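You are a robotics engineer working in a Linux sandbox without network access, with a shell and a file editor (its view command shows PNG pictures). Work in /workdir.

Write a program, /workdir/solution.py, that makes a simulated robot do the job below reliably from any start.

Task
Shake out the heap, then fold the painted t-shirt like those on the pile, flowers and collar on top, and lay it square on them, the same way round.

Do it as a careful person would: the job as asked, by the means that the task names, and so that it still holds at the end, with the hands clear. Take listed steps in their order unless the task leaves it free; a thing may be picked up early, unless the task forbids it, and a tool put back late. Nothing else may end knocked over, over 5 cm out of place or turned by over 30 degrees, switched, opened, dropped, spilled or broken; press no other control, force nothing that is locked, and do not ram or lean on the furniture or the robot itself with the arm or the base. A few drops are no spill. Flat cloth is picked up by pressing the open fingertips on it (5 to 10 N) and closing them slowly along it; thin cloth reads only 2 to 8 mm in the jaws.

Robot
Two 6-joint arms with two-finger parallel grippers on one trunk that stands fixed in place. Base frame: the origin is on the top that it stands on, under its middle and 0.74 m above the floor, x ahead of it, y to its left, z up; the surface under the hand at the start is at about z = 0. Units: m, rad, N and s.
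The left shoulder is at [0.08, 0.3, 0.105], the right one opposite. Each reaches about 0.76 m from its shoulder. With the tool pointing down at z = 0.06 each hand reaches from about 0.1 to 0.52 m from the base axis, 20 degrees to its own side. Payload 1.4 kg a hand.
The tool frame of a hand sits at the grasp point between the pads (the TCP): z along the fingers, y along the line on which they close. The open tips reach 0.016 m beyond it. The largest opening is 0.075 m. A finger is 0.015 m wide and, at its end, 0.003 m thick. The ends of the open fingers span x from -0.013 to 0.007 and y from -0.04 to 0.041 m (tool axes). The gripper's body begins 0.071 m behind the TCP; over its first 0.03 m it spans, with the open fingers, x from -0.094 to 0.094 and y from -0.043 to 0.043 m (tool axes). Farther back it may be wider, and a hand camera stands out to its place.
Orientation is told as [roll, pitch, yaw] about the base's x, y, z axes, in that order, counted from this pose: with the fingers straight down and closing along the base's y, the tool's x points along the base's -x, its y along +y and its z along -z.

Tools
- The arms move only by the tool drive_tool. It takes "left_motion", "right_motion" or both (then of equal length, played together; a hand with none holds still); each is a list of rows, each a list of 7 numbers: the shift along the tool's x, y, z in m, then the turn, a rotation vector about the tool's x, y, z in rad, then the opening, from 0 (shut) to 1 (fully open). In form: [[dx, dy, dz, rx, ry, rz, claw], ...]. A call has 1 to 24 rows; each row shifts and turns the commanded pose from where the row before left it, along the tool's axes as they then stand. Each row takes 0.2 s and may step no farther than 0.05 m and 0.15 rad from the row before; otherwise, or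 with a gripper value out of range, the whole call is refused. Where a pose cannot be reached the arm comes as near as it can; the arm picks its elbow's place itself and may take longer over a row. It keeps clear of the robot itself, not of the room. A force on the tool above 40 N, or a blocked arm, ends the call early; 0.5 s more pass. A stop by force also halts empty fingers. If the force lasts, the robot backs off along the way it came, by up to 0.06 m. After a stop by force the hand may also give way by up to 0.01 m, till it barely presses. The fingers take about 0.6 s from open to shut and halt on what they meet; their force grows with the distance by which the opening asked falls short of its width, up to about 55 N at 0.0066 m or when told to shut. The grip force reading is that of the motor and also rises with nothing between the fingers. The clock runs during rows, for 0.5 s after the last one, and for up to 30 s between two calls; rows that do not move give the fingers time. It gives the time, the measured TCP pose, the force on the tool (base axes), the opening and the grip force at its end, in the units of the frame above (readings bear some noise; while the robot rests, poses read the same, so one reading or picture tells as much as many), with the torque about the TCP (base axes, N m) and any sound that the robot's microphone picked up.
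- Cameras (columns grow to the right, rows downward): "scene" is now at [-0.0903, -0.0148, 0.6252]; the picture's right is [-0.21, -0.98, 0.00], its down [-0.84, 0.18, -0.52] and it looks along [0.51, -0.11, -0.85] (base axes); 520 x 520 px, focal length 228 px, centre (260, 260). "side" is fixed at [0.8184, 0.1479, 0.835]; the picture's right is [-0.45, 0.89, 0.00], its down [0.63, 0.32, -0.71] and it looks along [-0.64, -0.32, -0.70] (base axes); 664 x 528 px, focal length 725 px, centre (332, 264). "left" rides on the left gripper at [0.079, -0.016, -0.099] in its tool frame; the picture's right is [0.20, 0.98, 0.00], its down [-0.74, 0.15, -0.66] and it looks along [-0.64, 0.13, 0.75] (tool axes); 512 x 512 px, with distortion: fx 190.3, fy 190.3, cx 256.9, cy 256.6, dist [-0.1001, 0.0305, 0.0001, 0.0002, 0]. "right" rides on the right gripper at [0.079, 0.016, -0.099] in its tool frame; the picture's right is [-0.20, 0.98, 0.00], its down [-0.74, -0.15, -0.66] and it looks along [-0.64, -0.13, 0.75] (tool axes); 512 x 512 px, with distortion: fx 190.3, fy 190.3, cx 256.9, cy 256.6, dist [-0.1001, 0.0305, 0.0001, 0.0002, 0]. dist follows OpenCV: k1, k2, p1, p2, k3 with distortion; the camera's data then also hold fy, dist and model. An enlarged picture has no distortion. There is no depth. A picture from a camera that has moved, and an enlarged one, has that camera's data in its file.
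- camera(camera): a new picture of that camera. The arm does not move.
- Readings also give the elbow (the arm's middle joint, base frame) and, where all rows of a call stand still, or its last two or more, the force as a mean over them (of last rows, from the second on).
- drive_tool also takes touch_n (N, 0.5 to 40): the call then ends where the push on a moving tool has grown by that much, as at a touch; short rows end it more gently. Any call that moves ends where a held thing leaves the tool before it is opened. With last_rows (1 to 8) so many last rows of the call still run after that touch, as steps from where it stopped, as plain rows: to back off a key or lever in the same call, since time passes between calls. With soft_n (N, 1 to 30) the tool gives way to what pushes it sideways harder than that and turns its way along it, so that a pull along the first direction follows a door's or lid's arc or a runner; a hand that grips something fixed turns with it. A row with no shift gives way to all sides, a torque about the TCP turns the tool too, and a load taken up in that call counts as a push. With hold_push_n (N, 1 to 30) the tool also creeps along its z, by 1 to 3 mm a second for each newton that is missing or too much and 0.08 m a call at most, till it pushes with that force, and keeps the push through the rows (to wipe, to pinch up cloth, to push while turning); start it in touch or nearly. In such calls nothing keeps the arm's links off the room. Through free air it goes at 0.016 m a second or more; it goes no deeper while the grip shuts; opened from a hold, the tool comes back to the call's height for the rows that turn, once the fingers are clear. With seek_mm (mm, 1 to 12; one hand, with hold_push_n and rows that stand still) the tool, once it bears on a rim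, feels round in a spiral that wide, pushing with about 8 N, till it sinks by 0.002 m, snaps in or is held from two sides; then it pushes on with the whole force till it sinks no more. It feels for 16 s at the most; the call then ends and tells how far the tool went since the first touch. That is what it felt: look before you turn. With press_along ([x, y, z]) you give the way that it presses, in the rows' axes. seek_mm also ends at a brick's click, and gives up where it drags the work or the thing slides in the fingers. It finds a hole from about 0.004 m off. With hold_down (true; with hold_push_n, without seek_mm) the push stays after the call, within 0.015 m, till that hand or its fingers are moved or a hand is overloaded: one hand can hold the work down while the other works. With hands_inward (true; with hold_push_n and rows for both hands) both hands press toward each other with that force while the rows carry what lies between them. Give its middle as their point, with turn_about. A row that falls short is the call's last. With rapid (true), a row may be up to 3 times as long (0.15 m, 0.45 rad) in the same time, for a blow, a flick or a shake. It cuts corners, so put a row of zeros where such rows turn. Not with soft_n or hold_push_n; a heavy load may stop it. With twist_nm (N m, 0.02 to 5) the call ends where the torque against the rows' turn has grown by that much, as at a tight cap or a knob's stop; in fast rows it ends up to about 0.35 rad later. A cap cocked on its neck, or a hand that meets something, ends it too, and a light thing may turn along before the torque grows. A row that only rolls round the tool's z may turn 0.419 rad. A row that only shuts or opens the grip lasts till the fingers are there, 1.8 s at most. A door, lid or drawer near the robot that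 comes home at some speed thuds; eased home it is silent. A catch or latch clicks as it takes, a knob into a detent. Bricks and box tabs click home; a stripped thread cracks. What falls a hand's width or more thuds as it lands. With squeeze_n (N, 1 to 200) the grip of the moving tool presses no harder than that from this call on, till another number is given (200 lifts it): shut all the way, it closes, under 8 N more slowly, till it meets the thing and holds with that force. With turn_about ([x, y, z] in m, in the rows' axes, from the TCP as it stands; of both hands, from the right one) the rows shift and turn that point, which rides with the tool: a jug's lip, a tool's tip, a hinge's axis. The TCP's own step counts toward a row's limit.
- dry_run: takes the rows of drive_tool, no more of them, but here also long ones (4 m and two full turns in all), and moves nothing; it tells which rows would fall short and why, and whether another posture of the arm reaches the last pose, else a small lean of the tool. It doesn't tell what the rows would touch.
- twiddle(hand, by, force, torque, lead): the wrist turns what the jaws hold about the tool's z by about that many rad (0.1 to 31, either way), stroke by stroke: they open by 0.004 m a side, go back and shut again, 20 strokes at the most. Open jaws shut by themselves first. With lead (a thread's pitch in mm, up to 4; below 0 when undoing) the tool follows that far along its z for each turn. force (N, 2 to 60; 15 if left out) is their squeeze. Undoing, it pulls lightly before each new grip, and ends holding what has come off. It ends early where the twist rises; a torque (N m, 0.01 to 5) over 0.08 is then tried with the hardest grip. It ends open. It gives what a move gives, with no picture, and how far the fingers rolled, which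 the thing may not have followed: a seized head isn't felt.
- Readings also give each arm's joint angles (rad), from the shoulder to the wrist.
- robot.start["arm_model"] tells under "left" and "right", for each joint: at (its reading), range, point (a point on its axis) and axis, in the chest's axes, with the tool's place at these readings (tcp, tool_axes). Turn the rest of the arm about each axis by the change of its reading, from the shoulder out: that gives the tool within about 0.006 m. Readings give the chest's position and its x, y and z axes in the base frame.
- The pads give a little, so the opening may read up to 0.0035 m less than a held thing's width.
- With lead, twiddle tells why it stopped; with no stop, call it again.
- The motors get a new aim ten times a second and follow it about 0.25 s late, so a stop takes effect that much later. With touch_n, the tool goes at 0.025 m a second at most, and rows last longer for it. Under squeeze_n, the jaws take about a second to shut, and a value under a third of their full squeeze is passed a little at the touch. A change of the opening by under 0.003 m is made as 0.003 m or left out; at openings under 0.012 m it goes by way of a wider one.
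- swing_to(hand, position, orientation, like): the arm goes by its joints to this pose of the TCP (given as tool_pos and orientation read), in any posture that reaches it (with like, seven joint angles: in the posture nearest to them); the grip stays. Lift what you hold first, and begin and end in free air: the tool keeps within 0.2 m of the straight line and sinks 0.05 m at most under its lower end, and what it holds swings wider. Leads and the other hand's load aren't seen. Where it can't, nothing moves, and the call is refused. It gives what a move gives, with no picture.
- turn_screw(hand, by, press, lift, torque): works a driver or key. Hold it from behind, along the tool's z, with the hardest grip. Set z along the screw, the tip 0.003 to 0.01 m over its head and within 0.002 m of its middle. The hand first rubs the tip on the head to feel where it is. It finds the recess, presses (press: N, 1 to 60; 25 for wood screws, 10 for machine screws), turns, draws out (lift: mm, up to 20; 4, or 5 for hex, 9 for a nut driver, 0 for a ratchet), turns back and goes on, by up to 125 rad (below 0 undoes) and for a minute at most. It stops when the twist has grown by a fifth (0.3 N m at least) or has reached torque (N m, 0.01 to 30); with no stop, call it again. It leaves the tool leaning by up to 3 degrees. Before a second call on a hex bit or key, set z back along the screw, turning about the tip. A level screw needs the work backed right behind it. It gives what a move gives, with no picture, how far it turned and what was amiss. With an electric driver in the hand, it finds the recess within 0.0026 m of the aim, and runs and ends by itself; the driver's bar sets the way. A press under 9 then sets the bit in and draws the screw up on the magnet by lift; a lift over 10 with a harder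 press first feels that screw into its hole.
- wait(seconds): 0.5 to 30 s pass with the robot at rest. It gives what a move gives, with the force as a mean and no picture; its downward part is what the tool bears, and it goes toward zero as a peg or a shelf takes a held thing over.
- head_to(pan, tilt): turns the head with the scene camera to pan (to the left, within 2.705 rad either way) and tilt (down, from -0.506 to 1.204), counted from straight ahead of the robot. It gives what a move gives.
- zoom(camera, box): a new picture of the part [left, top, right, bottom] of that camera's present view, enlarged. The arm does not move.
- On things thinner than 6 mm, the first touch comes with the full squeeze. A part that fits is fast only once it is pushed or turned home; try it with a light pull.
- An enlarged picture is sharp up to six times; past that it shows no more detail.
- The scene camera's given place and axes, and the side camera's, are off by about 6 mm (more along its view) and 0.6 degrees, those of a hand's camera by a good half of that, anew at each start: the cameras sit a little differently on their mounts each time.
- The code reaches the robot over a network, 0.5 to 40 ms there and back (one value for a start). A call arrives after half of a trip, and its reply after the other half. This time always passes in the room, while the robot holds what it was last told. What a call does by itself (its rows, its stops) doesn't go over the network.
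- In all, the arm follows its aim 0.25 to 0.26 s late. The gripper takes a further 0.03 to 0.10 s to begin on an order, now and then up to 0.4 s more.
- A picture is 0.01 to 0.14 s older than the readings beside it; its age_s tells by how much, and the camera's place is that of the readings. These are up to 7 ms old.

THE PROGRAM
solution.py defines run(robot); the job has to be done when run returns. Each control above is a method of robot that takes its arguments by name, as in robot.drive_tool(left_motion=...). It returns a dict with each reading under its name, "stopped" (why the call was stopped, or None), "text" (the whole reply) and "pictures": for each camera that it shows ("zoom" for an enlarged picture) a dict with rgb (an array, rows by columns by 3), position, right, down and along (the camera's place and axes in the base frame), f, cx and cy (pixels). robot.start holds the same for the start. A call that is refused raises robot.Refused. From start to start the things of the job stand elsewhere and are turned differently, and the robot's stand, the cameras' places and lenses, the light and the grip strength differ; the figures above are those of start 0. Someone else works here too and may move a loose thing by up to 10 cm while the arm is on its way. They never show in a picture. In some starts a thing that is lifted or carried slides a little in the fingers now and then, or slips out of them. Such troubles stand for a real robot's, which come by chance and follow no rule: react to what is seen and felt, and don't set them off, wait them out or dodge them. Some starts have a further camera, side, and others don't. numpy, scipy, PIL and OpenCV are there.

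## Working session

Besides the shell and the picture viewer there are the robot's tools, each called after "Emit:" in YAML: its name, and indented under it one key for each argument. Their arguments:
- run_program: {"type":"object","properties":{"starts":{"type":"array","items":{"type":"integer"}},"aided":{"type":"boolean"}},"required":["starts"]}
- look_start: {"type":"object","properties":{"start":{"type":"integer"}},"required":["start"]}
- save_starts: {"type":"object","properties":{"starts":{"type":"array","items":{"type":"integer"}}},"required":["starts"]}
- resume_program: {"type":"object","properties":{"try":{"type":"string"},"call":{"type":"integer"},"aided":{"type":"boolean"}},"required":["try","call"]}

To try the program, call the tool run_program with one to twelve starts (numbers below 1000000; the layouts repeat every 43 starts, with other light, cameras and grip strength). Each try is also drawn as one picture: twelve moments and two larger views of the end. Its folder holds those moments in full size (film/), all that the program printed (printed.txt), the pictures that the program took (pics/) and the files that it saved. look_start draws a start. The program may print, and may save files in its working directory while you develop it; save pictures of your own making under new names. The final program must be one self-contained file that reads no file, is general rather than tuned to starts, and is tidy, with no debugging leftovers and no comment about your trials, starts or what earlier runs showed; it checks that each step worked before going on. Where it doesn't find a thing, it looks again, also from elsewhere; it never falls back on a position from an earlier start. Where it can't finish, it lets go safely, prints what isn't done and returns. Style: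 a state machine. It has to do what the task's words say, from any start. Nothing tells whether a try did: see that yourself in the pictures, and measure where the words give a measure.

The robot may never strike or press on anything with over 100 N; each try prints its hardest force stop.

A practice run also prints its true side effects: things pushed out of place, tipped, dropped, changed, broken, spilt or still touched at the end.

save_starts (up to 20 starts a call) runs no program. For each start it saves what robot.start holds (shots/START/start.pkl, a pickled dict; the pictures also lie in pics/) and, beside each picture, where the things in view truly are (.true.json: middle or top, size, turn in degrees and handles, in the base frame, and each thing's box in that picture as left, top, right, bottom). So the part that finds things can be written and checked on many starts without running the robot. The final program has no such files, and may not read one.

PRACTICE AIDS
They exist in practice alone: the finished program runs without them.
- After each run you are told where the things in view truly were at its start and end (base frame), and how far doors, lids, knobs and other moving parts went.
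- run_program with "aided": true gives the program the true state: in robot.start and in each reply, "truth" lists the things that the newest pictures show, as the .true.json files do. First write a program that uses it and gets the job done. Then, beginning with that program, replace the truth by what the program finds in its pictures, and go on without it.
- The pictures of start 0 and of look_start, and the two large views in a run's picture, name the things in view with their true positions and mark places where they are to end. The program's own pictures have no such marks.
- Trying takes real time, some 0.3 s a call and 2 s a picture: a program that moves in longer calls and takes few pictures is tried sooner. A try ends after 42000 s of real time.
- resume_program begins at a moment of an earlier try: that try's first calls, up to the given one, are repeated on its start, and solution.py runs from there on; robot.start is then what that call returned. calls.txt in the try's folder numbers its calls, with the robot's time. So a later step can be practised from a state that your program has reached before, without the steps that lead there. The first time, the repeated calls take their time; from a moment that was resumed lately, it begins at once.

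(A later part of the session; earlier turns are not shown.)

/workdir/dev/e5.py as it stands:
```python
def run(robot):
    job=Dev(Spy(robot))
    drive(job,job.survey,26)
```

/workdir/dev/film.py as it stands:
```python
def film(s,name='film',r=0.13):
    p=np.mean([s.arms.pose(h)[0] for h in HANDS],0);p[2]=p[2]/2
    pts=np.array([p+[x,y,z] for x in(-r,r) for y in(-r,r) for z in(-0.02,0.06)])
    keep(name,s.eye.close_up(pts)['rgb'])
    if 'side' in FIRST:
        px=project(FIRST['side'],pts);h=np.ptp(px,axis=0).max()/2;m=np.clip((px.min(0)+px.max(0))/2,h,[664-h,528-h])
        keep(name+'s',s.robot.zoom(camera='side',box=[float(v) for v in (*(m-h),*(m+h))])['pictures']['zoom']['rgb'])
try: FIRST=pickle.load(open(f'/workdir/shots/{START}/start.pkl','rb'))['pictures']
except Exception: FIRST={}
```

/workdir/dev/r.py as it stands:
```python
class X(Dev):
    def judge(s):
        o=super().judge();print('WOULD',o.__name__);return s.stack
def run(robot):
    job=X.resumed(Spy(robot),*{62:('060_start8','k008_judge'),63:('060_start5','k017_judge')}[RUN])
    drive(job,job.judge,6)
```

```bash
cd /workdir/dev && ls && wc -l p*.py e3.py e5.py r.py film.py && cat mk.sh && cat p1.py
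```

```text
a.txt
b.txt
bot.py
e1.py
e2.py
e3.py
e4.py
e5.py
e6.py
fake.py
film.py
fk.sh
fr.py
hook.py
jm.sh
kin.py
last2.sh
lg.sh
lib.py
lib0.py
m.png
m1.png
m2.png
mk.sh
mont.py
old_p3.txt
old_p3b.txt
old_p4.txt
old_p4b.txt
old_p4c.txt
old_p5_A.txt
old_p5_A2.txt
old_p5_A3.txt
old_p5_C.txt
old_p5b.txt
old_p5c.txt
ortho.py
osheet0.png
osheet1.png
osheet2.png
p1.py
p2.py
p3.py
p4.py
p5.py
r.py
rect.py
sheet.py
sheet0.png
sheet1.png
sheet2.png
sm.sh
st.py
sub.py
t1.py
t10.py
t11.py
t12.py
t13.py
t14.py
t15.py
t16.py
t17.py
t18.py
t19.py
t2.py
t20.py
t21.py
t22.py
t23.py
t24.py
t25.py
t26.py
t27.py
t28.py
t29.py
t3.py
t30.py
t31.py
t32.py
t33.py
t34.py
t35.py
t36.py
t37.py
t38.py
t39.py
t4.py
t40.py
t41.py
t42.py
t43.py
t44.py
t45.py
t46.py
t5.py
t6.py
t7.py
t8.py
t9.py
v.sh
z.py
  254 p1.py
  353 p2.py
  389 p3.py
  407 p4.py
  278 p5.py
  100 e3.py
    3 e5.py
    6 r.py
    9 film.py
 1799 total
#!/bin/bash
cd /workdir/dev; cat p[0-9].py hook.py "$@" > ../solution.py; python3 -m py_compile ../solution.py && echo built
"""Shake out a t-shirt, fold it like those on the pile and lay it on them."""
from collections import namedtuple
from contextlib import suppress

import cv2
import numpy as np
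from scipy import ndimage
from scipy.optimize import least_squares
from scipy.spatial.distance import cdist
from scipy.spatial.transform import Rotation

HANDS = ("left", "right")
OTHER = {"left": "right", "right": "left"}
SIDE = {"left": 1.0, "right": -1.0}
UP = np.array([0.0, 0.0, 1.0])


class Setback(Exception):
    """A step did not work; the state machine looks again and decides anew."""


# ---------------------------------------------------------------- geometry

def unit(v):
    return np.asarray(v, float) / max(np.linalg.norm(v), 1e-9)


def norm(v):
    return np.linalg.norm(v, axis=-1)


def across(v):
    return np.stack([-v[..., 1], v[..., 0]], -1)


def heading(angle):
    return np.stack([np.cos(angle), np.sin(angle)], -1)


def bearing(v):
    return np.arctan2(v[..., 1], v[..., 0])


def spun(v, angle):
    return v * np.cos(angle)[..., None] + across(v) * np.sin(angle)[..., None]


def wrap(angle):
    return (angle + np.pi) % (2 * np.pi) - np.pi


def at(xy, z):
    xy = np.asarray(xy, float)
    return np.stack(np.broadcast_arrays(xy[..., 0], xy[..., 1], z), -1)


def turn(axis, angle):
    """Rotation matrices about the x (0), y (1) or z (2) axis."""
    angle = np.asarray(angle, float)
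    i, j = (axis + 1) % 3, (axis + 2) % 3
    m = np.zeros(angle.shape + (3, 3))
    m[..., axis, axis] = 1
    m[..., i, i] = m[..., j, j] = np.cos(angle)
    m[..., j, i] = np.sin(angle)
    m[..., i, j] = -np.sin(angle)
    return m


def rotvec(start, end):
    return Rotation.from_matrix(start.T @ end).as_rotvec()


# -------------------------------------------------------------- kinematics
# Poses are those of the point between the fingertips.

DOWN = np.diag([-1.0, 1.0, -1.0])
BASE = {"left": np.array([0.06, 0.3]), "right": np.array([0.06, -0.3])}
SHOULDER = (0.02, 0.105)
UPPER_ARM, FOREARM, FOREARM_BEND, WRIST = 0.264, 0.2522, 0.2402, 0.074
TIP = np.array([0.002, 0.0, 0.016])
WRIST_TO_TIP = np.array([0.044, 0.0, 0.1663]) + TIP
JOINT_LOW = np.array([-2.5, -1.536, 0.5, -1.536, -1.536, -2.059])
JOINT_HIGH = np.array([2.5, 2.059, 3.054, 1.536, 1.536, 2.059])
STIFFNESS = np.array([80.0, 80.0, 80.0, 10.0, 10.0, 10.0])
OPENING = 0.075


def inverse(hand, point, axes):
    """Joint angles for one pose or a stack of them; a straight elbow if too far."""
    wrist = point - axes @ WRIST_TO_TIP
    dx, dy = wrist[..., 0] - BASE[hand][0], wrist[..., 1] - BASE[hand][1]
    swing = np.arctan2(dy, dx)
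    m = turn(2, -swing) @ axes
    pitch = (np.arctan2(m[..., 0, 2], m[..., 2, 2]) + 1.2) % (2 * np.pi) - 1.2
    out = np.hypot(dx, dy) - SHOULDER[0] - WRIST * np.sin(pitch)
    up = wrist[..., 2] - SHOULDER[1] - WRIST * np.cos(pitch)
    bend = np.arccos(np.clip((out ** 2 + up ** 2 - UPPER_ARM ** 2 - FOREARM ** 2)
                             / (2 * UPPER_ARM * FOREARM), -1, 1))
    shoulder = np.arctan2(out, up) - np.arctan2(FOREARM * np.sin(bend), UPPER_ARM + FOREARM * np.cos(bend))
    elbow = bend + FOREARM_BEND
    return np.stack([swing, shoulder, elbow, pitch - shoulder - elbow,
                     -np.arcsin(np.clip(m[..., 1, 2], -1, 1)),
                     np.arctan2(m[..., 1, 0], m[..., 1, 1])], -1)


# Balls wrap each arm from foot to wrist and then the hand: motor, plate, camera stalk, camera, fingers and tips.
HAND = np.array([(-0.046, 0.0, -0.135, 0.036), *[(x, y, -0.092, 0.028) for x in (-0.075, -0.018) for y in (-0.025, 0.025)],
                 (0.035, -0.011, -0.128, 0.016), (0.085, -0.017, -0.125, 0.019), (-0.017, 0.0, -0.056, 0.037), (0.0, 0.0, -0.006, 0.012)])
BALLS = np.r_[0.095, 0.046, 0.035, 0.065, 0.05, 0.05, 0.04, 0.05, 0.038, 0.04, HAND[:, 3]]
# The camera's pole and the plates that the arms stand on.
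TRUNK = np.array([(0.0, 0.0, 0.02, 0.085), (-0.01, 0.0, 0.08, 0.065), (-0.025, 0.0, 0.16, 0.055), (-0.04, 0.0, 0.24, 0.04),
                  (-0.055, 0.0, 0.32, 0.035), (0.065, 0.225, 0.0, 0.07), (0.065, -0.225, 0.0, 0.07)])


def forward(hand, q):
    """Fingertip point, tool axes and the middles of the balls that wrap the arm from foot to tip."""
    swing = q[..., 0]

    def link(length, angle):
        return length * np.stack([np.sin(angle) * np.cos(swing), np.sin(angle) * np.sin(swing), np.cos(angle)], -1)

    fore = q[..., 1] + q[..., 2]
    pitch = fore + q[..., 3]
    axes = turn(2, swing) @ turn(1, pitch) @ turn(0, q[..., 4]) @ turn(2, q[..., 5])
    shoulder = at(BASE[hand], SHOULDER[1]) + link(SHOULDER[0], np.pi / 2 + 0 * swing)
    elbow = shoulder + link(UPPER_ARM, q[..., 1])
    hump = elbow + link(0.04, fore - np.pi / 2)
    end = elbow + link(FOREARM, fore - FOREARM_BEND)
    wrist = end + link(WRIST, pitch)
    tip = wrist + axes @ WRIST_TO_TIP
    balls = [at(BASE[hand], 0.02) + 0 * tip, shoulder, (2 * shoulder + elbow) / 3, (shoulder + 2 * elbow) / 3,
             hump, (2 * hump + end) / 3, (hump + 2 * end) / 3, end, wrist, wrist + link(0.06, pitch - np.pi / 2)]
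    return tip, axes, np.concatenate([np.stack(balls, -2), tip[..., None, :] + HAND[:, :3] * [1, SIDE[hand], 1] @ axes.swapaxes(-1, -2)], -2)


def gap(these, their_radii, those, radii):
    """The least gap between two sets of balls."""
    squares = (these ** 2).sum(-1)[..., None] + (those ** 2).sum(-1)[..., None, :] - 2 * these @ those.swapaxes(-1, -2)
    return (np.sqrt(np.abs(squares)) - (their_radii[:, None] + radii)).min((-1, -2))


def apart(left, right):
    """The least gap between the two arms in these poses."""
    balls = [forward(hand, inverse(hand, *pose))[2] for hand, pose in zip(HANDS, (left, right))]
    return gap(balls[0], BALLS, balls[1], BALLS)


def crowding(left, right):
    """Zero where the two arms keep well clear of each other, else a measure of how near they come."""
    return 1.5 * (0.026 - apart(left, right)).clip(0)


class Room:
    """The table top as four edges, and the walls that stand along some of them."""
    SHELF_DEPTH, SHELF_HEIGHT = 0.115, 0.435

    def __init__(self, normals, offsets, walled):
        self.normals, self.offsets, self.walled = normals, offsets, walled
        self.hemmed_in = {hand: self.from_walls(BASE[hand]) < 0.25 for hand in HANDS}
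        self.pile = None

    def from_walls(self, xy):
        return (self.offsets - xy @ self.normals.T)[..., self.walled].min(-1, initial=1.0)

    def inside(self, xy):
        """How far points lie inside the table's edges."""
        return (self.offsets - np.asarray(xy)[..., :2] @ self.normals.T).min(-1)

    def clearance(self, balls):
        """The least gap between the arm and a wall, or a shelf that the wall may carry."""
        apart = self.offsets[self.walled] - balls[..., 4:, :2] @ self.normals[self.walled].T
        beside, below = apart - self.SHELF_DEPTH, self.SHELF_HEIGHT - balls[..., 4:, 2:]
        shelf = np.where((beside > 0) & (below > 0), np.hypot(beside, below), np.maximum(beside, below))
        return (np.minimum(apart - 0.02, shelf) - BALLS[4:, None]).min((-1, -2), initial=1.0)

    def fault(self, hand, point, axes):
        """Zero where the arm can take a pose in safety, else a measure of what is amiss."""
        q = inverse(hand, point, axes)
        tip, _, balls = forward(hand, q)
        limits = np.maximum(JOINT_LOW + 0.05 - q, q - JOINT_HIGH + 0.05).clip(0).sum(-1)
        limits += self.hemmed_in[hand] * (-q[..., 1]).clip(0)
        low = (BALLS[4:-1] - 0.005 + np.minimum(point[..., 2:], 0) - balls[..., 4:-1, 2]).clip(0).max(-1)
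        if self.pile:
            low += (BALLS[7:-2] - self.pile.clearance(balls[..., 7:-2, :])).clip(0).max(-1)
        own = np.minimum(gap(balls[..., 7:, :], BALLS[7:], balls[..., :4, :], BALLS[:4]) - 0.02,
                         gap(balls[..., 4:, :], BALLS[4:], TRUNK[:, :3], TRUNK[:, 3]) - 0.005)
        outward = point[..., :2] - BASE[hand]
        folded = (0.07 - ((balls[..., 8, :2] - BASE[hand]) * outward).sum(-1) / (norm(outward) + 1e-6)).clip(0)
        return (folded + 0.3 * limits + (norm(tip - point) - 1e-4).clip(0) + low
                + 2 * (0.02 - self.clearance(balls)).clip(0) + (-own).clip(0) + (0.13 - norm(outward)).clip(0))

    def lean(self, hand, point, angles):
        """The attitude leant in or out as little as lets the arm reach the point, and the fault left."""
        angles = np.clip(angles, [-1.2, -1.3, -1.9], [2.2, 1.3, 1.9])
        if self.fault(hand, point, tool_axes(hand, point, angles)) == 0:
            return angles, 0.0
        options = np.tile(angles, (90, 1))
        options[:, 0] = np.linspace(-0.8, 2.0, 90)
        faults = self.fault(hand, point, tool_axes(hand, point, options))
        best = np.argmin(faults * 200 + np.abs(options[:, 0] - angles[0]))
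        return options[best], faults[best]

    def lean_along(self, hand, points, angles):
        """The attitudes along a way, leant smoothly in or out where reach and walls demand it."""
        if self.fault(hand, points, tool_axes(hand, points, angles))[1:].max() < 1e-3:
            return angles
        leans = np.arange(-20, 21) * 0.04
        options = angles[:, None] + leans[:, None] * [1, 0, 0]
        costs = 200 * self.fault(hand, points[:, None], tool_axes(hand, points[:, None], options)) + np.abs(leans)
        costs[0, leans != 0] = np.inf
        costs[-1] *= 20
        change = np.abs(leans[:, None] - leans)
        change = np.where(change < 0.13, 10 * change ** 2, np.inf)
        for i in range(1, len(costs)):
            costs[i] += (costs[i - 1] + change).min(1)
        picks = [costs[-1].argmin()]
        for row in costs[-2::-1]:
            picks.append((row + change[picks[-1]]).argmin())
        return options[np.arange(len(points)), picks[::-1]]


def tool_axes(hand, point, angles):
    """Tool axes from an attitude: outward tilt, sideways tilt and roll in the arm's own plane."""
    angles = np.asarray(angles, float)
    return (turn(2, bearing(np.asarray(point)[..., :2] - BASE[hand])) @ turn(1, np.pi - angles[..., 0])
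            @ turn(0, angles[..., 1]) @ turn(2, angles[..., 2]))


def attitude(hand, point, axes):
    m = turn(2, -bearing(np.asarray(point)[..., :2] - BASE[hand])) @ axes
    return np.stack([np.arctan2(m[..., 0, 2], -m[..., 2, 2]), -np.arcsin(np.clip(m[..., 1, 2], -1, 1)),
                     np.arctan2(m[..., 1, 0], m[..., 1, 1])], -1)


class Reach:
    """A table of how hard it is for each hand to bring its fingertips to a point."""
    LOW, STEP, SHAPE = np.array([-0.06, -0.57, 0.0]), np.array([0.025, 0.025, 0.06]), (33, 47, 12)

    def __init__(self, room):
        points = self.LOW + self.STEP * np.moveaxis(np.indices(self.SHAPE), 0, -1)
        self.costs = {}
        for hand in HANDS:
            costs = np.full(self.SHAPE, 10.0)
            for tilt in np.arange(-0.64, 1.9, 0.08):
                axes = tool_axes(hand, points, [tilt, 0, 0])
                awkward = 1.5 * (abs(tilt) - 0.3 - 4 * points[..., 2]).clip(0)
                hopeful = (costs > awkward) & (inverse(hand, points, axes)[..., 3] < JOINT_HIGH[3])
                faults = room.fault(hand, points[hopeful], axes[hopeful])
                costs[hopeful] = np.minimum(costs[hopeful], awkward[hopeful] + 100 * faults)
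            self.costs[hand] = costs

    def cost(self, hand, points):
        cells = np.moveaxis((points - self.LOW) / self.STEP, -1, 0)
        return ndimage.map_coordinates(self.costs[hand], cells.reshape(3, -1), order=1, cval=10).reshape(cells.shape[1:])
```

```bash
cd /workdir/dev && cat p2.py
```

```text
# ------------------------------------------------------------------ vision

class Grid:
    """A view from straight above: rows run against x, columns against y."""

    def __init__(self, x_range, y_range, step):
        self.step = step
        self.corner = np.array([x_range[1], y_range[1]])
        rows, cols = np.mgrid[:round((x_range[1] - x_range[0]) / step), :round((y_range[1] - y_range[0]) / step)]
        self.xy = self.corner - step * np.stack([rows, cols], -1)
        self.shape = rows.shape

    def cell(self, xy):
        return (self.corner - np.asarray(xy)[..., :2]) / self.step

    def sample(self, image, xy):
        cell = np.moveaxis(self.cell(xy), -1, 0)
        flat = ndimage.map_coordinates(image.astype(np.float32, copy=False), cell.reshape(2, -1), order=1, mode="nearest")
        return flat.reshape(cell.shape[1:])

    def fill(self, polygon):
        mask = np.zeros(self.shape, np.uint8)
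        cv2.fillPoly(mask, [np.round(self.cell(polygon)[:, ::-1] * 16).astype(np.int32)], 1, shift=4)
        return mask > 0

    def depth(self, mask):
        """Signed distance to the mask's rim, positive inside."""
        inner, outer = (cv2.distanceTransform(m.astype(np.uint8), cv2.DIST_L2, 5) for m in (mask, ~mask))
        return np.where(mask, inner - 0.5, 0.5 - outer).clip(-1e3, 1e3) * np.float32(self.step)

    def outline(self, mask):
        """The largest outer contour, counterclockwise from above."""
        contours = cv2.findContours(mask.astype(np.uint8), cv2.RETR_EXTERNAL, cv2.CHAIN_APPROX_NONE)[0]
        return self.corner - self.step * max(contours, key=cv2.contourArea)[:, 0, ::-1]

    def area(self, mask):
        return mask.sum() * self.step ** 2


def project(picture, points, error=np.zeros(6)):
    """Pixels of points; error is the turn and shift of the camera on its mount."""
    d = (points - picture["position"] - error[3:]) @ Rotation.from_rotvec(error[:3]).as_matrix()
    depth = np.maximum(d @ picture["along"], 1e-3)
    return np.stack([d @ picture["right"] / depth * picture["f"] + picture["cx"],
                     d @ picture["down"] / depth * picture["f"] + picture["cy"]], -1)


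def top_view(picture, grid, z=0.0, error=np.zeros(6)):
    """The picture laid on a level plane, and where on that plane it shows anything."""
    pixels = project(picture, np.dstack([grid.xy, np.full(grid.shape, z)]), error).astype(np.float32)
    height, width = picture["rgb"].shape[:2]
    seen = ((pixels > 0) & (pixels < [width - 1, height - 1])).all(-1)
    return cv2.remap(picture["rgb"], pixels, None, cv2.INTER_LINEAR, borderMode=cv2.BORDER_REPLICATE), seen


def hues(rgb, blur=1.0):
    """Blueness and greenness, which shade does not change."""
    red, green, blue = np.moveaxis(np.log(cv2.GaussianBlur(rgb.astype(np.float32), (0, 0), blur) + 8), -1, 0)
    return blue - red, green - (blue + red) / 2


def blobs(mask, least):
    """The connected parts of at least so many cells, the largest first."""
    count, labels, stats, _ = cv2.connectedComponentsWithStats(mask.astype(np.uint8))
    order = 1 + np.argsort(-stats[1:, cv2.CC_STAT_AREA])
    return [labels == i for i in order if stats[i, cv2.CC_STAT_AREA] >= least]


def morph(mask, operation, radius):
    kernel = cv2.getStructuringElement(cv2.MORPH_ELLIPSE, (2 * radius + 1, 2 * radius + 1))
    return cv2.morphologyEx(mask.astype(np.uint8), operation, kernel) > 0


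def find_table(picture):
    """The room around the table, and the blueness of the table top in this light."""
    grid = Grid((-0.6, 1.2), (-1.0, 1.0), 0.006)
    rgb, seen = top_view(picture, grid)
    blue, green = hues(rgb, 1.5)
    x, y = np.moveaxis(grid.xy, -1, 0)
    near = seen & (np.abs(x - 0.08) < 0.1) & (np.abs(y) < 0.18) & (blue < np.median(blue[seen]) + 0.15)
    near &= rgb[..., 1] > 0.7 * np.median(rgb[..., 1][near])
    table_blue = np.median(blue[near])
    blue, green = blue - table_blue, green - np.median(green[near])
    lit = seen & (rgb[..., 1] > 0.6 * np.median(rgb[..., 1][near])) & (blue < 0.12)
    votes = np.where((blue > -0.09) & (green > -0.028), 1.0, -1.0)[lit][::3]
    points = grid.xy[lit][::3]

    def rectangle(angle):
        normals = np.array([heading(angle + k * np.pi / 2) for k in range(4)])
        spans, offsets, steps = points @ normals.T, np.full(4, 0.3), np.arange(0, 1.2, 0.005)
        for k in list(range(4)) * 2:
            within = (np.delete(spans - offsets, k, 1) < 0).all(1)
            gain = np.cumsum(np.histogram(spans[within, k], steps, weights=votes[within])[0])
            offsets[k] = steps[1 + np.argmax(gain)]
        return votes[(spans < offsets).all(1)].sum(), angle, normals, offsets

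    rough = max(map(rectangle, np.radians(np.arange(0, 90, 5))), key=lambda r: r[0])[1]
    normals, offsets = max(map(rectangle, rough + np.radians(np.arange(-3, 3.1, 0.5))), key=lambda r: r[0])[2:]
    beyond = grid.xy @ normals.T - offsets
    walled = np.zeros(4, bool)
    for k in range(4):
        strip = (beyond[..., k] > 0.02) & (beyond[..., k] < 0.1) & (np.delete(beyond, k, -1) < 0).all(-1)
        floor = (blue[strip & seen] < -0.1).sum()
        shown = (strip & seen).sum()
        walled[k] = floor <= 0.15 * shown and (shown > 0.1 * strip.sum() or normals[k, 0] > -0.3)
    return Room(normals, offsets, walled), table_blue


def find_fingertip(picture, tip, pointing):
    """The pixel where the shut fingers end, as a sharp dark wedge near the given point; None if unclear."""
    expected = project(picture, tip)
    way = unit(expected - project(picture, tip - 0.05 * pointing))
    millimetre = np.array([way, across(way)]) * 0.001 * picture["f"] / norm(tip - picture["position"])
    pixels = expected + np.moveaxis(np.mgrid[-50:50:0.5, -50:50:0.5], 0, -1) @ millimetre
    light = np.log(cv2.GaussianBlur(picture["rgb"].max(2).astype(np.float32), (0, 0), 1.5) + 8)
    light = cv2.remap(light, pixels.astype(np.float32), None, cv2.INTER_LINEAR, borderMode=cv2.BORDER_REPLICATE)

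    def beside(ahead, aside):
        return light[44 + 2 * ahead:156 + 2 * ahead, 44 + 2 * aside:156 + 2 * aside]

    inside = np.max([beside(-1, 0), beside(-3, -1), beside(-3, 1), beside(-6, 0), beside(-12, 0), beside(-20, 0)], 0)
    ahead = np.min([beside(2, 0), beside(2, -4), beside(2, 4), beside(6, 0)], 0)
    flanks = np.min([beside(-2, -10), beside(-2, 10), beside(-7, -14), beside(-7, 14)], 0)
    contrast = np.minimum(ahead, flanks + 0.1) - inside
    if contrast.max() < 0.22:
        return None
    row, col = 44 + np.array(np.unravel_index(contrast.argmax(), contrast.shape))
    slope = np.gradient(light[row - 8:row - 3].mean(0))
    edges = col - 24 + np.argmin(slope[col - 24:col]), col + np.argmax(slope[col:col + 24])
    return pixels[row, sum(edges) // 2] if 8 < edges[1] - edges[0] < 30 else None


class Eye:
    """The scene camera, which looks at the table through enlarged pictures."""
    GRID = Grid((-0.16, 0.86), (-0.62, 0.62), 0.002)

    def __init__(self, robot):
        self.robot = robot
        self.error = np.zeros(6)
        self.face(0.0, 0.98)
        self.room, self.table_blue = find_table(self.whole)

    def face(self, pan, tilt):
        self.robot.head_to(pan=pan, tilt=tilt)
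        self.whole = self.robot.camera(camera="scene")["pictures"]["scene"]

    def close_up(self, points):
        """An enlarged picture that holds all the points."""
        pixels = project(self.whole, np.asarray(points), self.error)
        size = np.array(self.whole["rgb"].shape[1::-1])
        half = np.minimum(np.ptp(pixels, axis=0).max() / 2 + 2, size / 2)
        middle = np.clip((pixels.min(0) + pixels.max(0)) / 2, half, size - half)
        box = [float(v) for v in (*(middle - half), *(middle + half))]
        return self.robot.zoom(camera="scene", box=box)["pictures"]["zoom"]

    def uncovered(self, points, balls, radii):
        """By what angle points stand clear of the balls in the picture."""
        rays, rims = points - self.whole["position"], balls - self.whole["position"]
        cosines = (rays / norm(rays)[..., None]) @ (rims / norm(rims)[:, None]).T
        return (np.arccos(cosines.clip(-1, 1)) - radii / norm(rims)).min(-1)

    def view(self, middle=(0.33, 0.0), radius=0.5):
        ring = [at(np.asarray(middle) + radius * heading(a), 0) for a in np.arange(12) * np.pi / 6]
        return View(self, self.close_up(ring))

    def sees_flowers(self, points):
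        """Whether there is yellow paint about the points."""
        picture = self.close_up(points)
        columns, rows = project(picture, points, self.error).T
        blue, green = (ndimage.map_coordinates(hue, [rows, columns], order=1) for hue in hues(picture["rgb"]))
        blue -= self.table_blue
        return np.mean((blue < -0.25) & (green > 0.08)) > 0.01 and np.mean(blue > 0.47) > 0.3

    def onto_table(self, points):
        """Where raised points seem to lie on the table."""
        camera = self.whole["position"] + self.error[3:]
        return (camera + (points - camera) * camera[2] / (camera[2] - points[..., 2:]))[..., :2]

    def at_height(self, xy, z):
        """Where things at a height are that seem to lie on the table at xy."""
        camera = self.whole["position"] + self.error[3:]
        return camera[:2] + (xy - camera[:2]) * (1 - z / camera[2])


class View:
    """One picture laid on the table, split into cloth and painted flowers."""

    def __init__(self, eye, picture):
        self.grid, self.picture = eye.GRID, picture
        self.rgb, self.seen = top_view(picture, self.grid, 0.0, eye.error)
        blue, green = hues(self.rgb, 0.7)
        blue -= eye.table_blue
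        cloth = morph(self.seen & (blue > 0.47), cv2.MORPH_OPEN, 1)
        self.yellow = self.seen & (blue < -0.25) & (green > 0.08) & morph(cloth, cv2.MORPH_DILATE, 6)
        self.cloth = ndimage.binary_fill_holes(morph(cloth | self.yellow, cv2.MORPH_CLOSE, 2))


class Pile:
    """The folded shirts: a box whose own y axis points to the collar."""
    HEIGHT = 0.042

    def __init__(self, eye, view):
        self.eye = eye
        fits = []
        for part in blobs(view.cloth, 5000):
            flowers = eye.at_height(view.grid.xy[part & view.yellow], self.HEIGHT)
            if len(flowers) > 100:
                fits.append((*self.fit(view.grid, part), flowers))
        if not fits or min(fit[0] for fit in fits) > 0.007:
            raise Setback("the pile is not to be seen")
        _, (x, y, angle, width, length), flowers = min(fits, key=lambda fit: fit[0])
        if width > length:
            angle, width, length = angle + np.pi / 2, length, width
        self.middle, self.size = np.array([x, y]), np.array([width, length]) + 0.012
        self.angle = angle + np.pi * ((flowers.mean(0) - self.middle) @ across(heading(angle)) > 0)
        self.flowers = (flowers[::len(flowers) // 80] - self.middle) @ self.axes

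    @property
    def axes(self):
        return turn(2, self.angle)[:2, :2]

    def shadow(self, x, y, angle, width, length, heights=(0.022, 0.032)):
        """Where the box's eight corners seem to lie on the table."""
        corners = np.array([[1, 1], [-1, 1], [-1, -1], [1, -1]]) * [width / 2, length / 2] @ turn(2, angle)[:2, :2].T + [x, y]
        return np.vstack([self.eye.onto_table(at(corners, z)) for z in heights])

    def fit(self, grid, part):
        rim = grid.outline(part)[::3]
        (x, y), (width, length), degrees = cv2.minAreaRect(self.eye.at_height(rim, self.HEIGHT / 2).astype(np.float32))

        def misfit(box):
            ways = np.array([heading(box[2] + k * np.pi / 2) for k in range(4)])
            return (rim @ ways.T - (self.shadow(*box) @ ways.T).max(0)).max(1)

        box = least_squares(misfit, [x, y, np.radians(degrees), width, length], loss="cauchy", f_scale=0.002, max_nfev=25).x
        return np.abs(misfit(box)).mean(), box

    def follow(self, view):
        """Find the pile again by its flowers, in case it has been moved; gives the share of them that shows."""
        yellow = cv2.GaussianBlur(view.yellow.astype(np.float32), (0, 0), 1.0)

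        def shown(poses):
            flowers = poses[:, None, :2] + spun(self.flowers, poses[:, 2:])
            return view.grid.sample(yellow, self.eye.onto_table(at(flowers, self.HEIGHT))).mean(1)

        pose = np.r_[self.middle, self.angle]
        searches = [np.mgrid[-0.009:0.01:0.0015, -0.009:0.01:0.0015, -0.1:0.11:0.025]]
        if shown(pose[None])[0] < 0.55 and view.cloth[self.mask(view.grid, -0.015)].mean() < 0.98:
            searches.insert(0, np.mgrid[-0.128:0.13:0.008, -0.128:0.13:0.008, -0.6:0.61:0.15])
        for steps in searches:
            poses = pose + steps.reshape(3, -1).T
            shares = shown(poses)
            pose = poses[shares.argmax()]
        if shares.max() > 0.6:
            self.middle, self.angle = pose[:2], pose[2]
        return shares.max()

    def mask(self, grid, margin=0.007):
        points = self.shadow(*self.middle, self.angle, *(self.size + 2 * margin), (0.0, 0.036))
        return grid.fill(cv2.convexHull(points.astype(np.float32))[:, 0])

    def distance(self, xy):
        """How far points lie from the pile; below zero on it."""
        return (np.abs((np.asarray(xy)[..., :2] - self.middle) @ self.axes) - self.size / 2).max(-1)

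    def clearance(self, points):
        """How far points are from the pile with one more shirt on it."""
        return np.hypot(self.distance(points).clip(0), (points[..., 2] - self.HEIGHT - 0.025).clip(0))


class Lie:
    """How the shirt lies: its flat pattern, placed on the table and folded over along one line at most.

    The pattern's x runs across the shirt and its y from the hem up to the collar.
    """
    SPOTS = {"nape": (0.0, -0.015), "neck": (0.054, 0.0), "shoulder": (0.145, -0.032), "cuff": (0.25, -0.1),
             "undercuff": (0.2, -0.185), "armpit": (0.16, -0.165), "hem": (0.16, -0.43)}
    INWARD = {"shoulder": (-0.44, -0.9), "cuff": (-0.96, -0.27), "hem": (-0.71, 0.71)}
    OUTLINE = np.array([*SPOTS.values(), *[(-x, y) for x, y in SPOTS.values()][:0:-1]])
    GRID = Grid((-0.5, 0.5), (-0.7, 0.3), 0.004)
    DEPTH = GRID.depth(GRID.fill(OUTLINE)) - 0.002
    RIM = GRID.outline(DEPTH > 0)[::6]

    def __init__(self, sight):
        grid, rim, corners = sight.grid, sight.rim, sight.corners
        self.rim = sight.edge[np.linspace(0, len(sight.edge) - 1, 90).astype(int)]
        self.grid, self.depth = grid, grid.depth(sight.mask | sight.hidden)
        hull = cv2.approxPolyDP(cv2.convexHull(rim.astype(np.float32)), 0.008, True)[:, 0]
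        edges = np.roll(hull, -1, 0) - hull
        lines = [(bearing(-across(e)), (rim @ unit(-across(e))).max() - 0.004) for e in edges[np.argsort(-norm(edges))[:4]]]
        guesses = []
        for point, inward, _ in corners[:6]:
            for i in (3, 4, 6, -3, -4, -6):
                before, tip, after = self.OUTLINE[[i - 1, i, i + 1]]
                angle = bearing(inward) - bearing(unit(before - tip) + unit(after - tip))
                guesses += [(*(point - spun(tip, angle)), angle, *line) for line in [(0.0, 2.0), *lines]]
        fits = np.array(guesses or [(*rim[0], 0.0, 0.0, 2.0)])
        for count in (len(fits), len(fits), 60, 60, 20, 20, 20, 8, 8, 8, 8, 8):
            gaps = self.gaps(fits[:count, None] + 0.003 * np.eye(6, 5, -1))
            slopes = (gaps[:, 1:] - gaps[:, :1]) / 0.003
            weighted = slopes / (1 + (gaps[:, :1] / (0.03 if count > 20 else 0.008)) ** 2)
            fits = fits[:count] - np.linalg.solve(weighted @ slopes.swapaxes(1, 2) + np.diag([0.3, 0.3, 0.02, 0.02, 0.3]),
                                                  weighted @ gaps[:, 0, :, None])[..., 0]
            misfits = np.abs(self.gaps(fits)).clip(0, 0.04).mean(-1)
            fits = fits[np.argsort(misfits)]
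        self.fit, self.misfit = fits[0], misfits.min()

    @staticmethod
    def beyond(fit, xy):
        """How far points of the table lie beyond the fold, and their mirror images."""
        normal = heading(fit[..., 3:4])
        over = (xy * normal).sum(-1) - fit[..., 4:5]
        return over, xy - 2 * over[..., None] * normal

    @classmethod
    def placed(cls, fit, points):
        """Where points of the pattern lie on the table."""
        xy = spun(points, fit[..., 2:3]) + fit[..., None, :2]
        over, mirrored = cls.beyond(fit, xy)
        return np.where(over[..., None] > 0, mirrored, xy)

    @classmethod
    def within(cls, fit, xy):
        """How deep points of the table lie in the unfolded pattern."""
        return cls.GRID.sample(cls.DEPTH, spun(xy - fit[..., None, :2], -fit[..., 2:3]))

    def gaps(self, fit):
        """How far the seen outline is from the model's, and the model's rim outside the seen cloth."""
        over, mirrored = self.beyond(fit, self.rim)
        inside = np.minimum(np.maximum(self.within(fit, self.rim), self.within(fit, mirrored)), -over)
        return np.concatenate([inside, self.grid.sample(self.depth, self.placed(fit, self.RIM)).clip(None, 0)], -1)

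    def unfolded(self, point):
        return spun(point, self.fit[2]) + self.fit[:2]

    def turned_over(self, point):
        return self.beyond(self.fit, self.unfolded(point)[None])[0][0] > 0

    def lies_free(self, point):
        """Whether a point of the pattern has no other layer over or under it."""
        over, mirrored = self.beyond(self.fit, self.unfolded(point)[None])
        return abs(over[0]) < 0.05 or self.within(self.fit, mirrored)[0] < -0.012

    def side_fold(self):
        """The side (1 or -1) that is folded over about as far as on the pile, or None."""
        normal = heading(self.fit[3] - self.fit[2])
        offset = self.fit[4] - heading(self.fit[3]) @ self.fit[:2]
        if abs(normal[0]) < 0.9:
            return None
        places = (offset - normal[1] * np.array([0.0, -0.43])) / normal[0]
        return np.sign(places[0]) if np.abs(np.abs(places) - 0.092).max() < 0.03 else None
```

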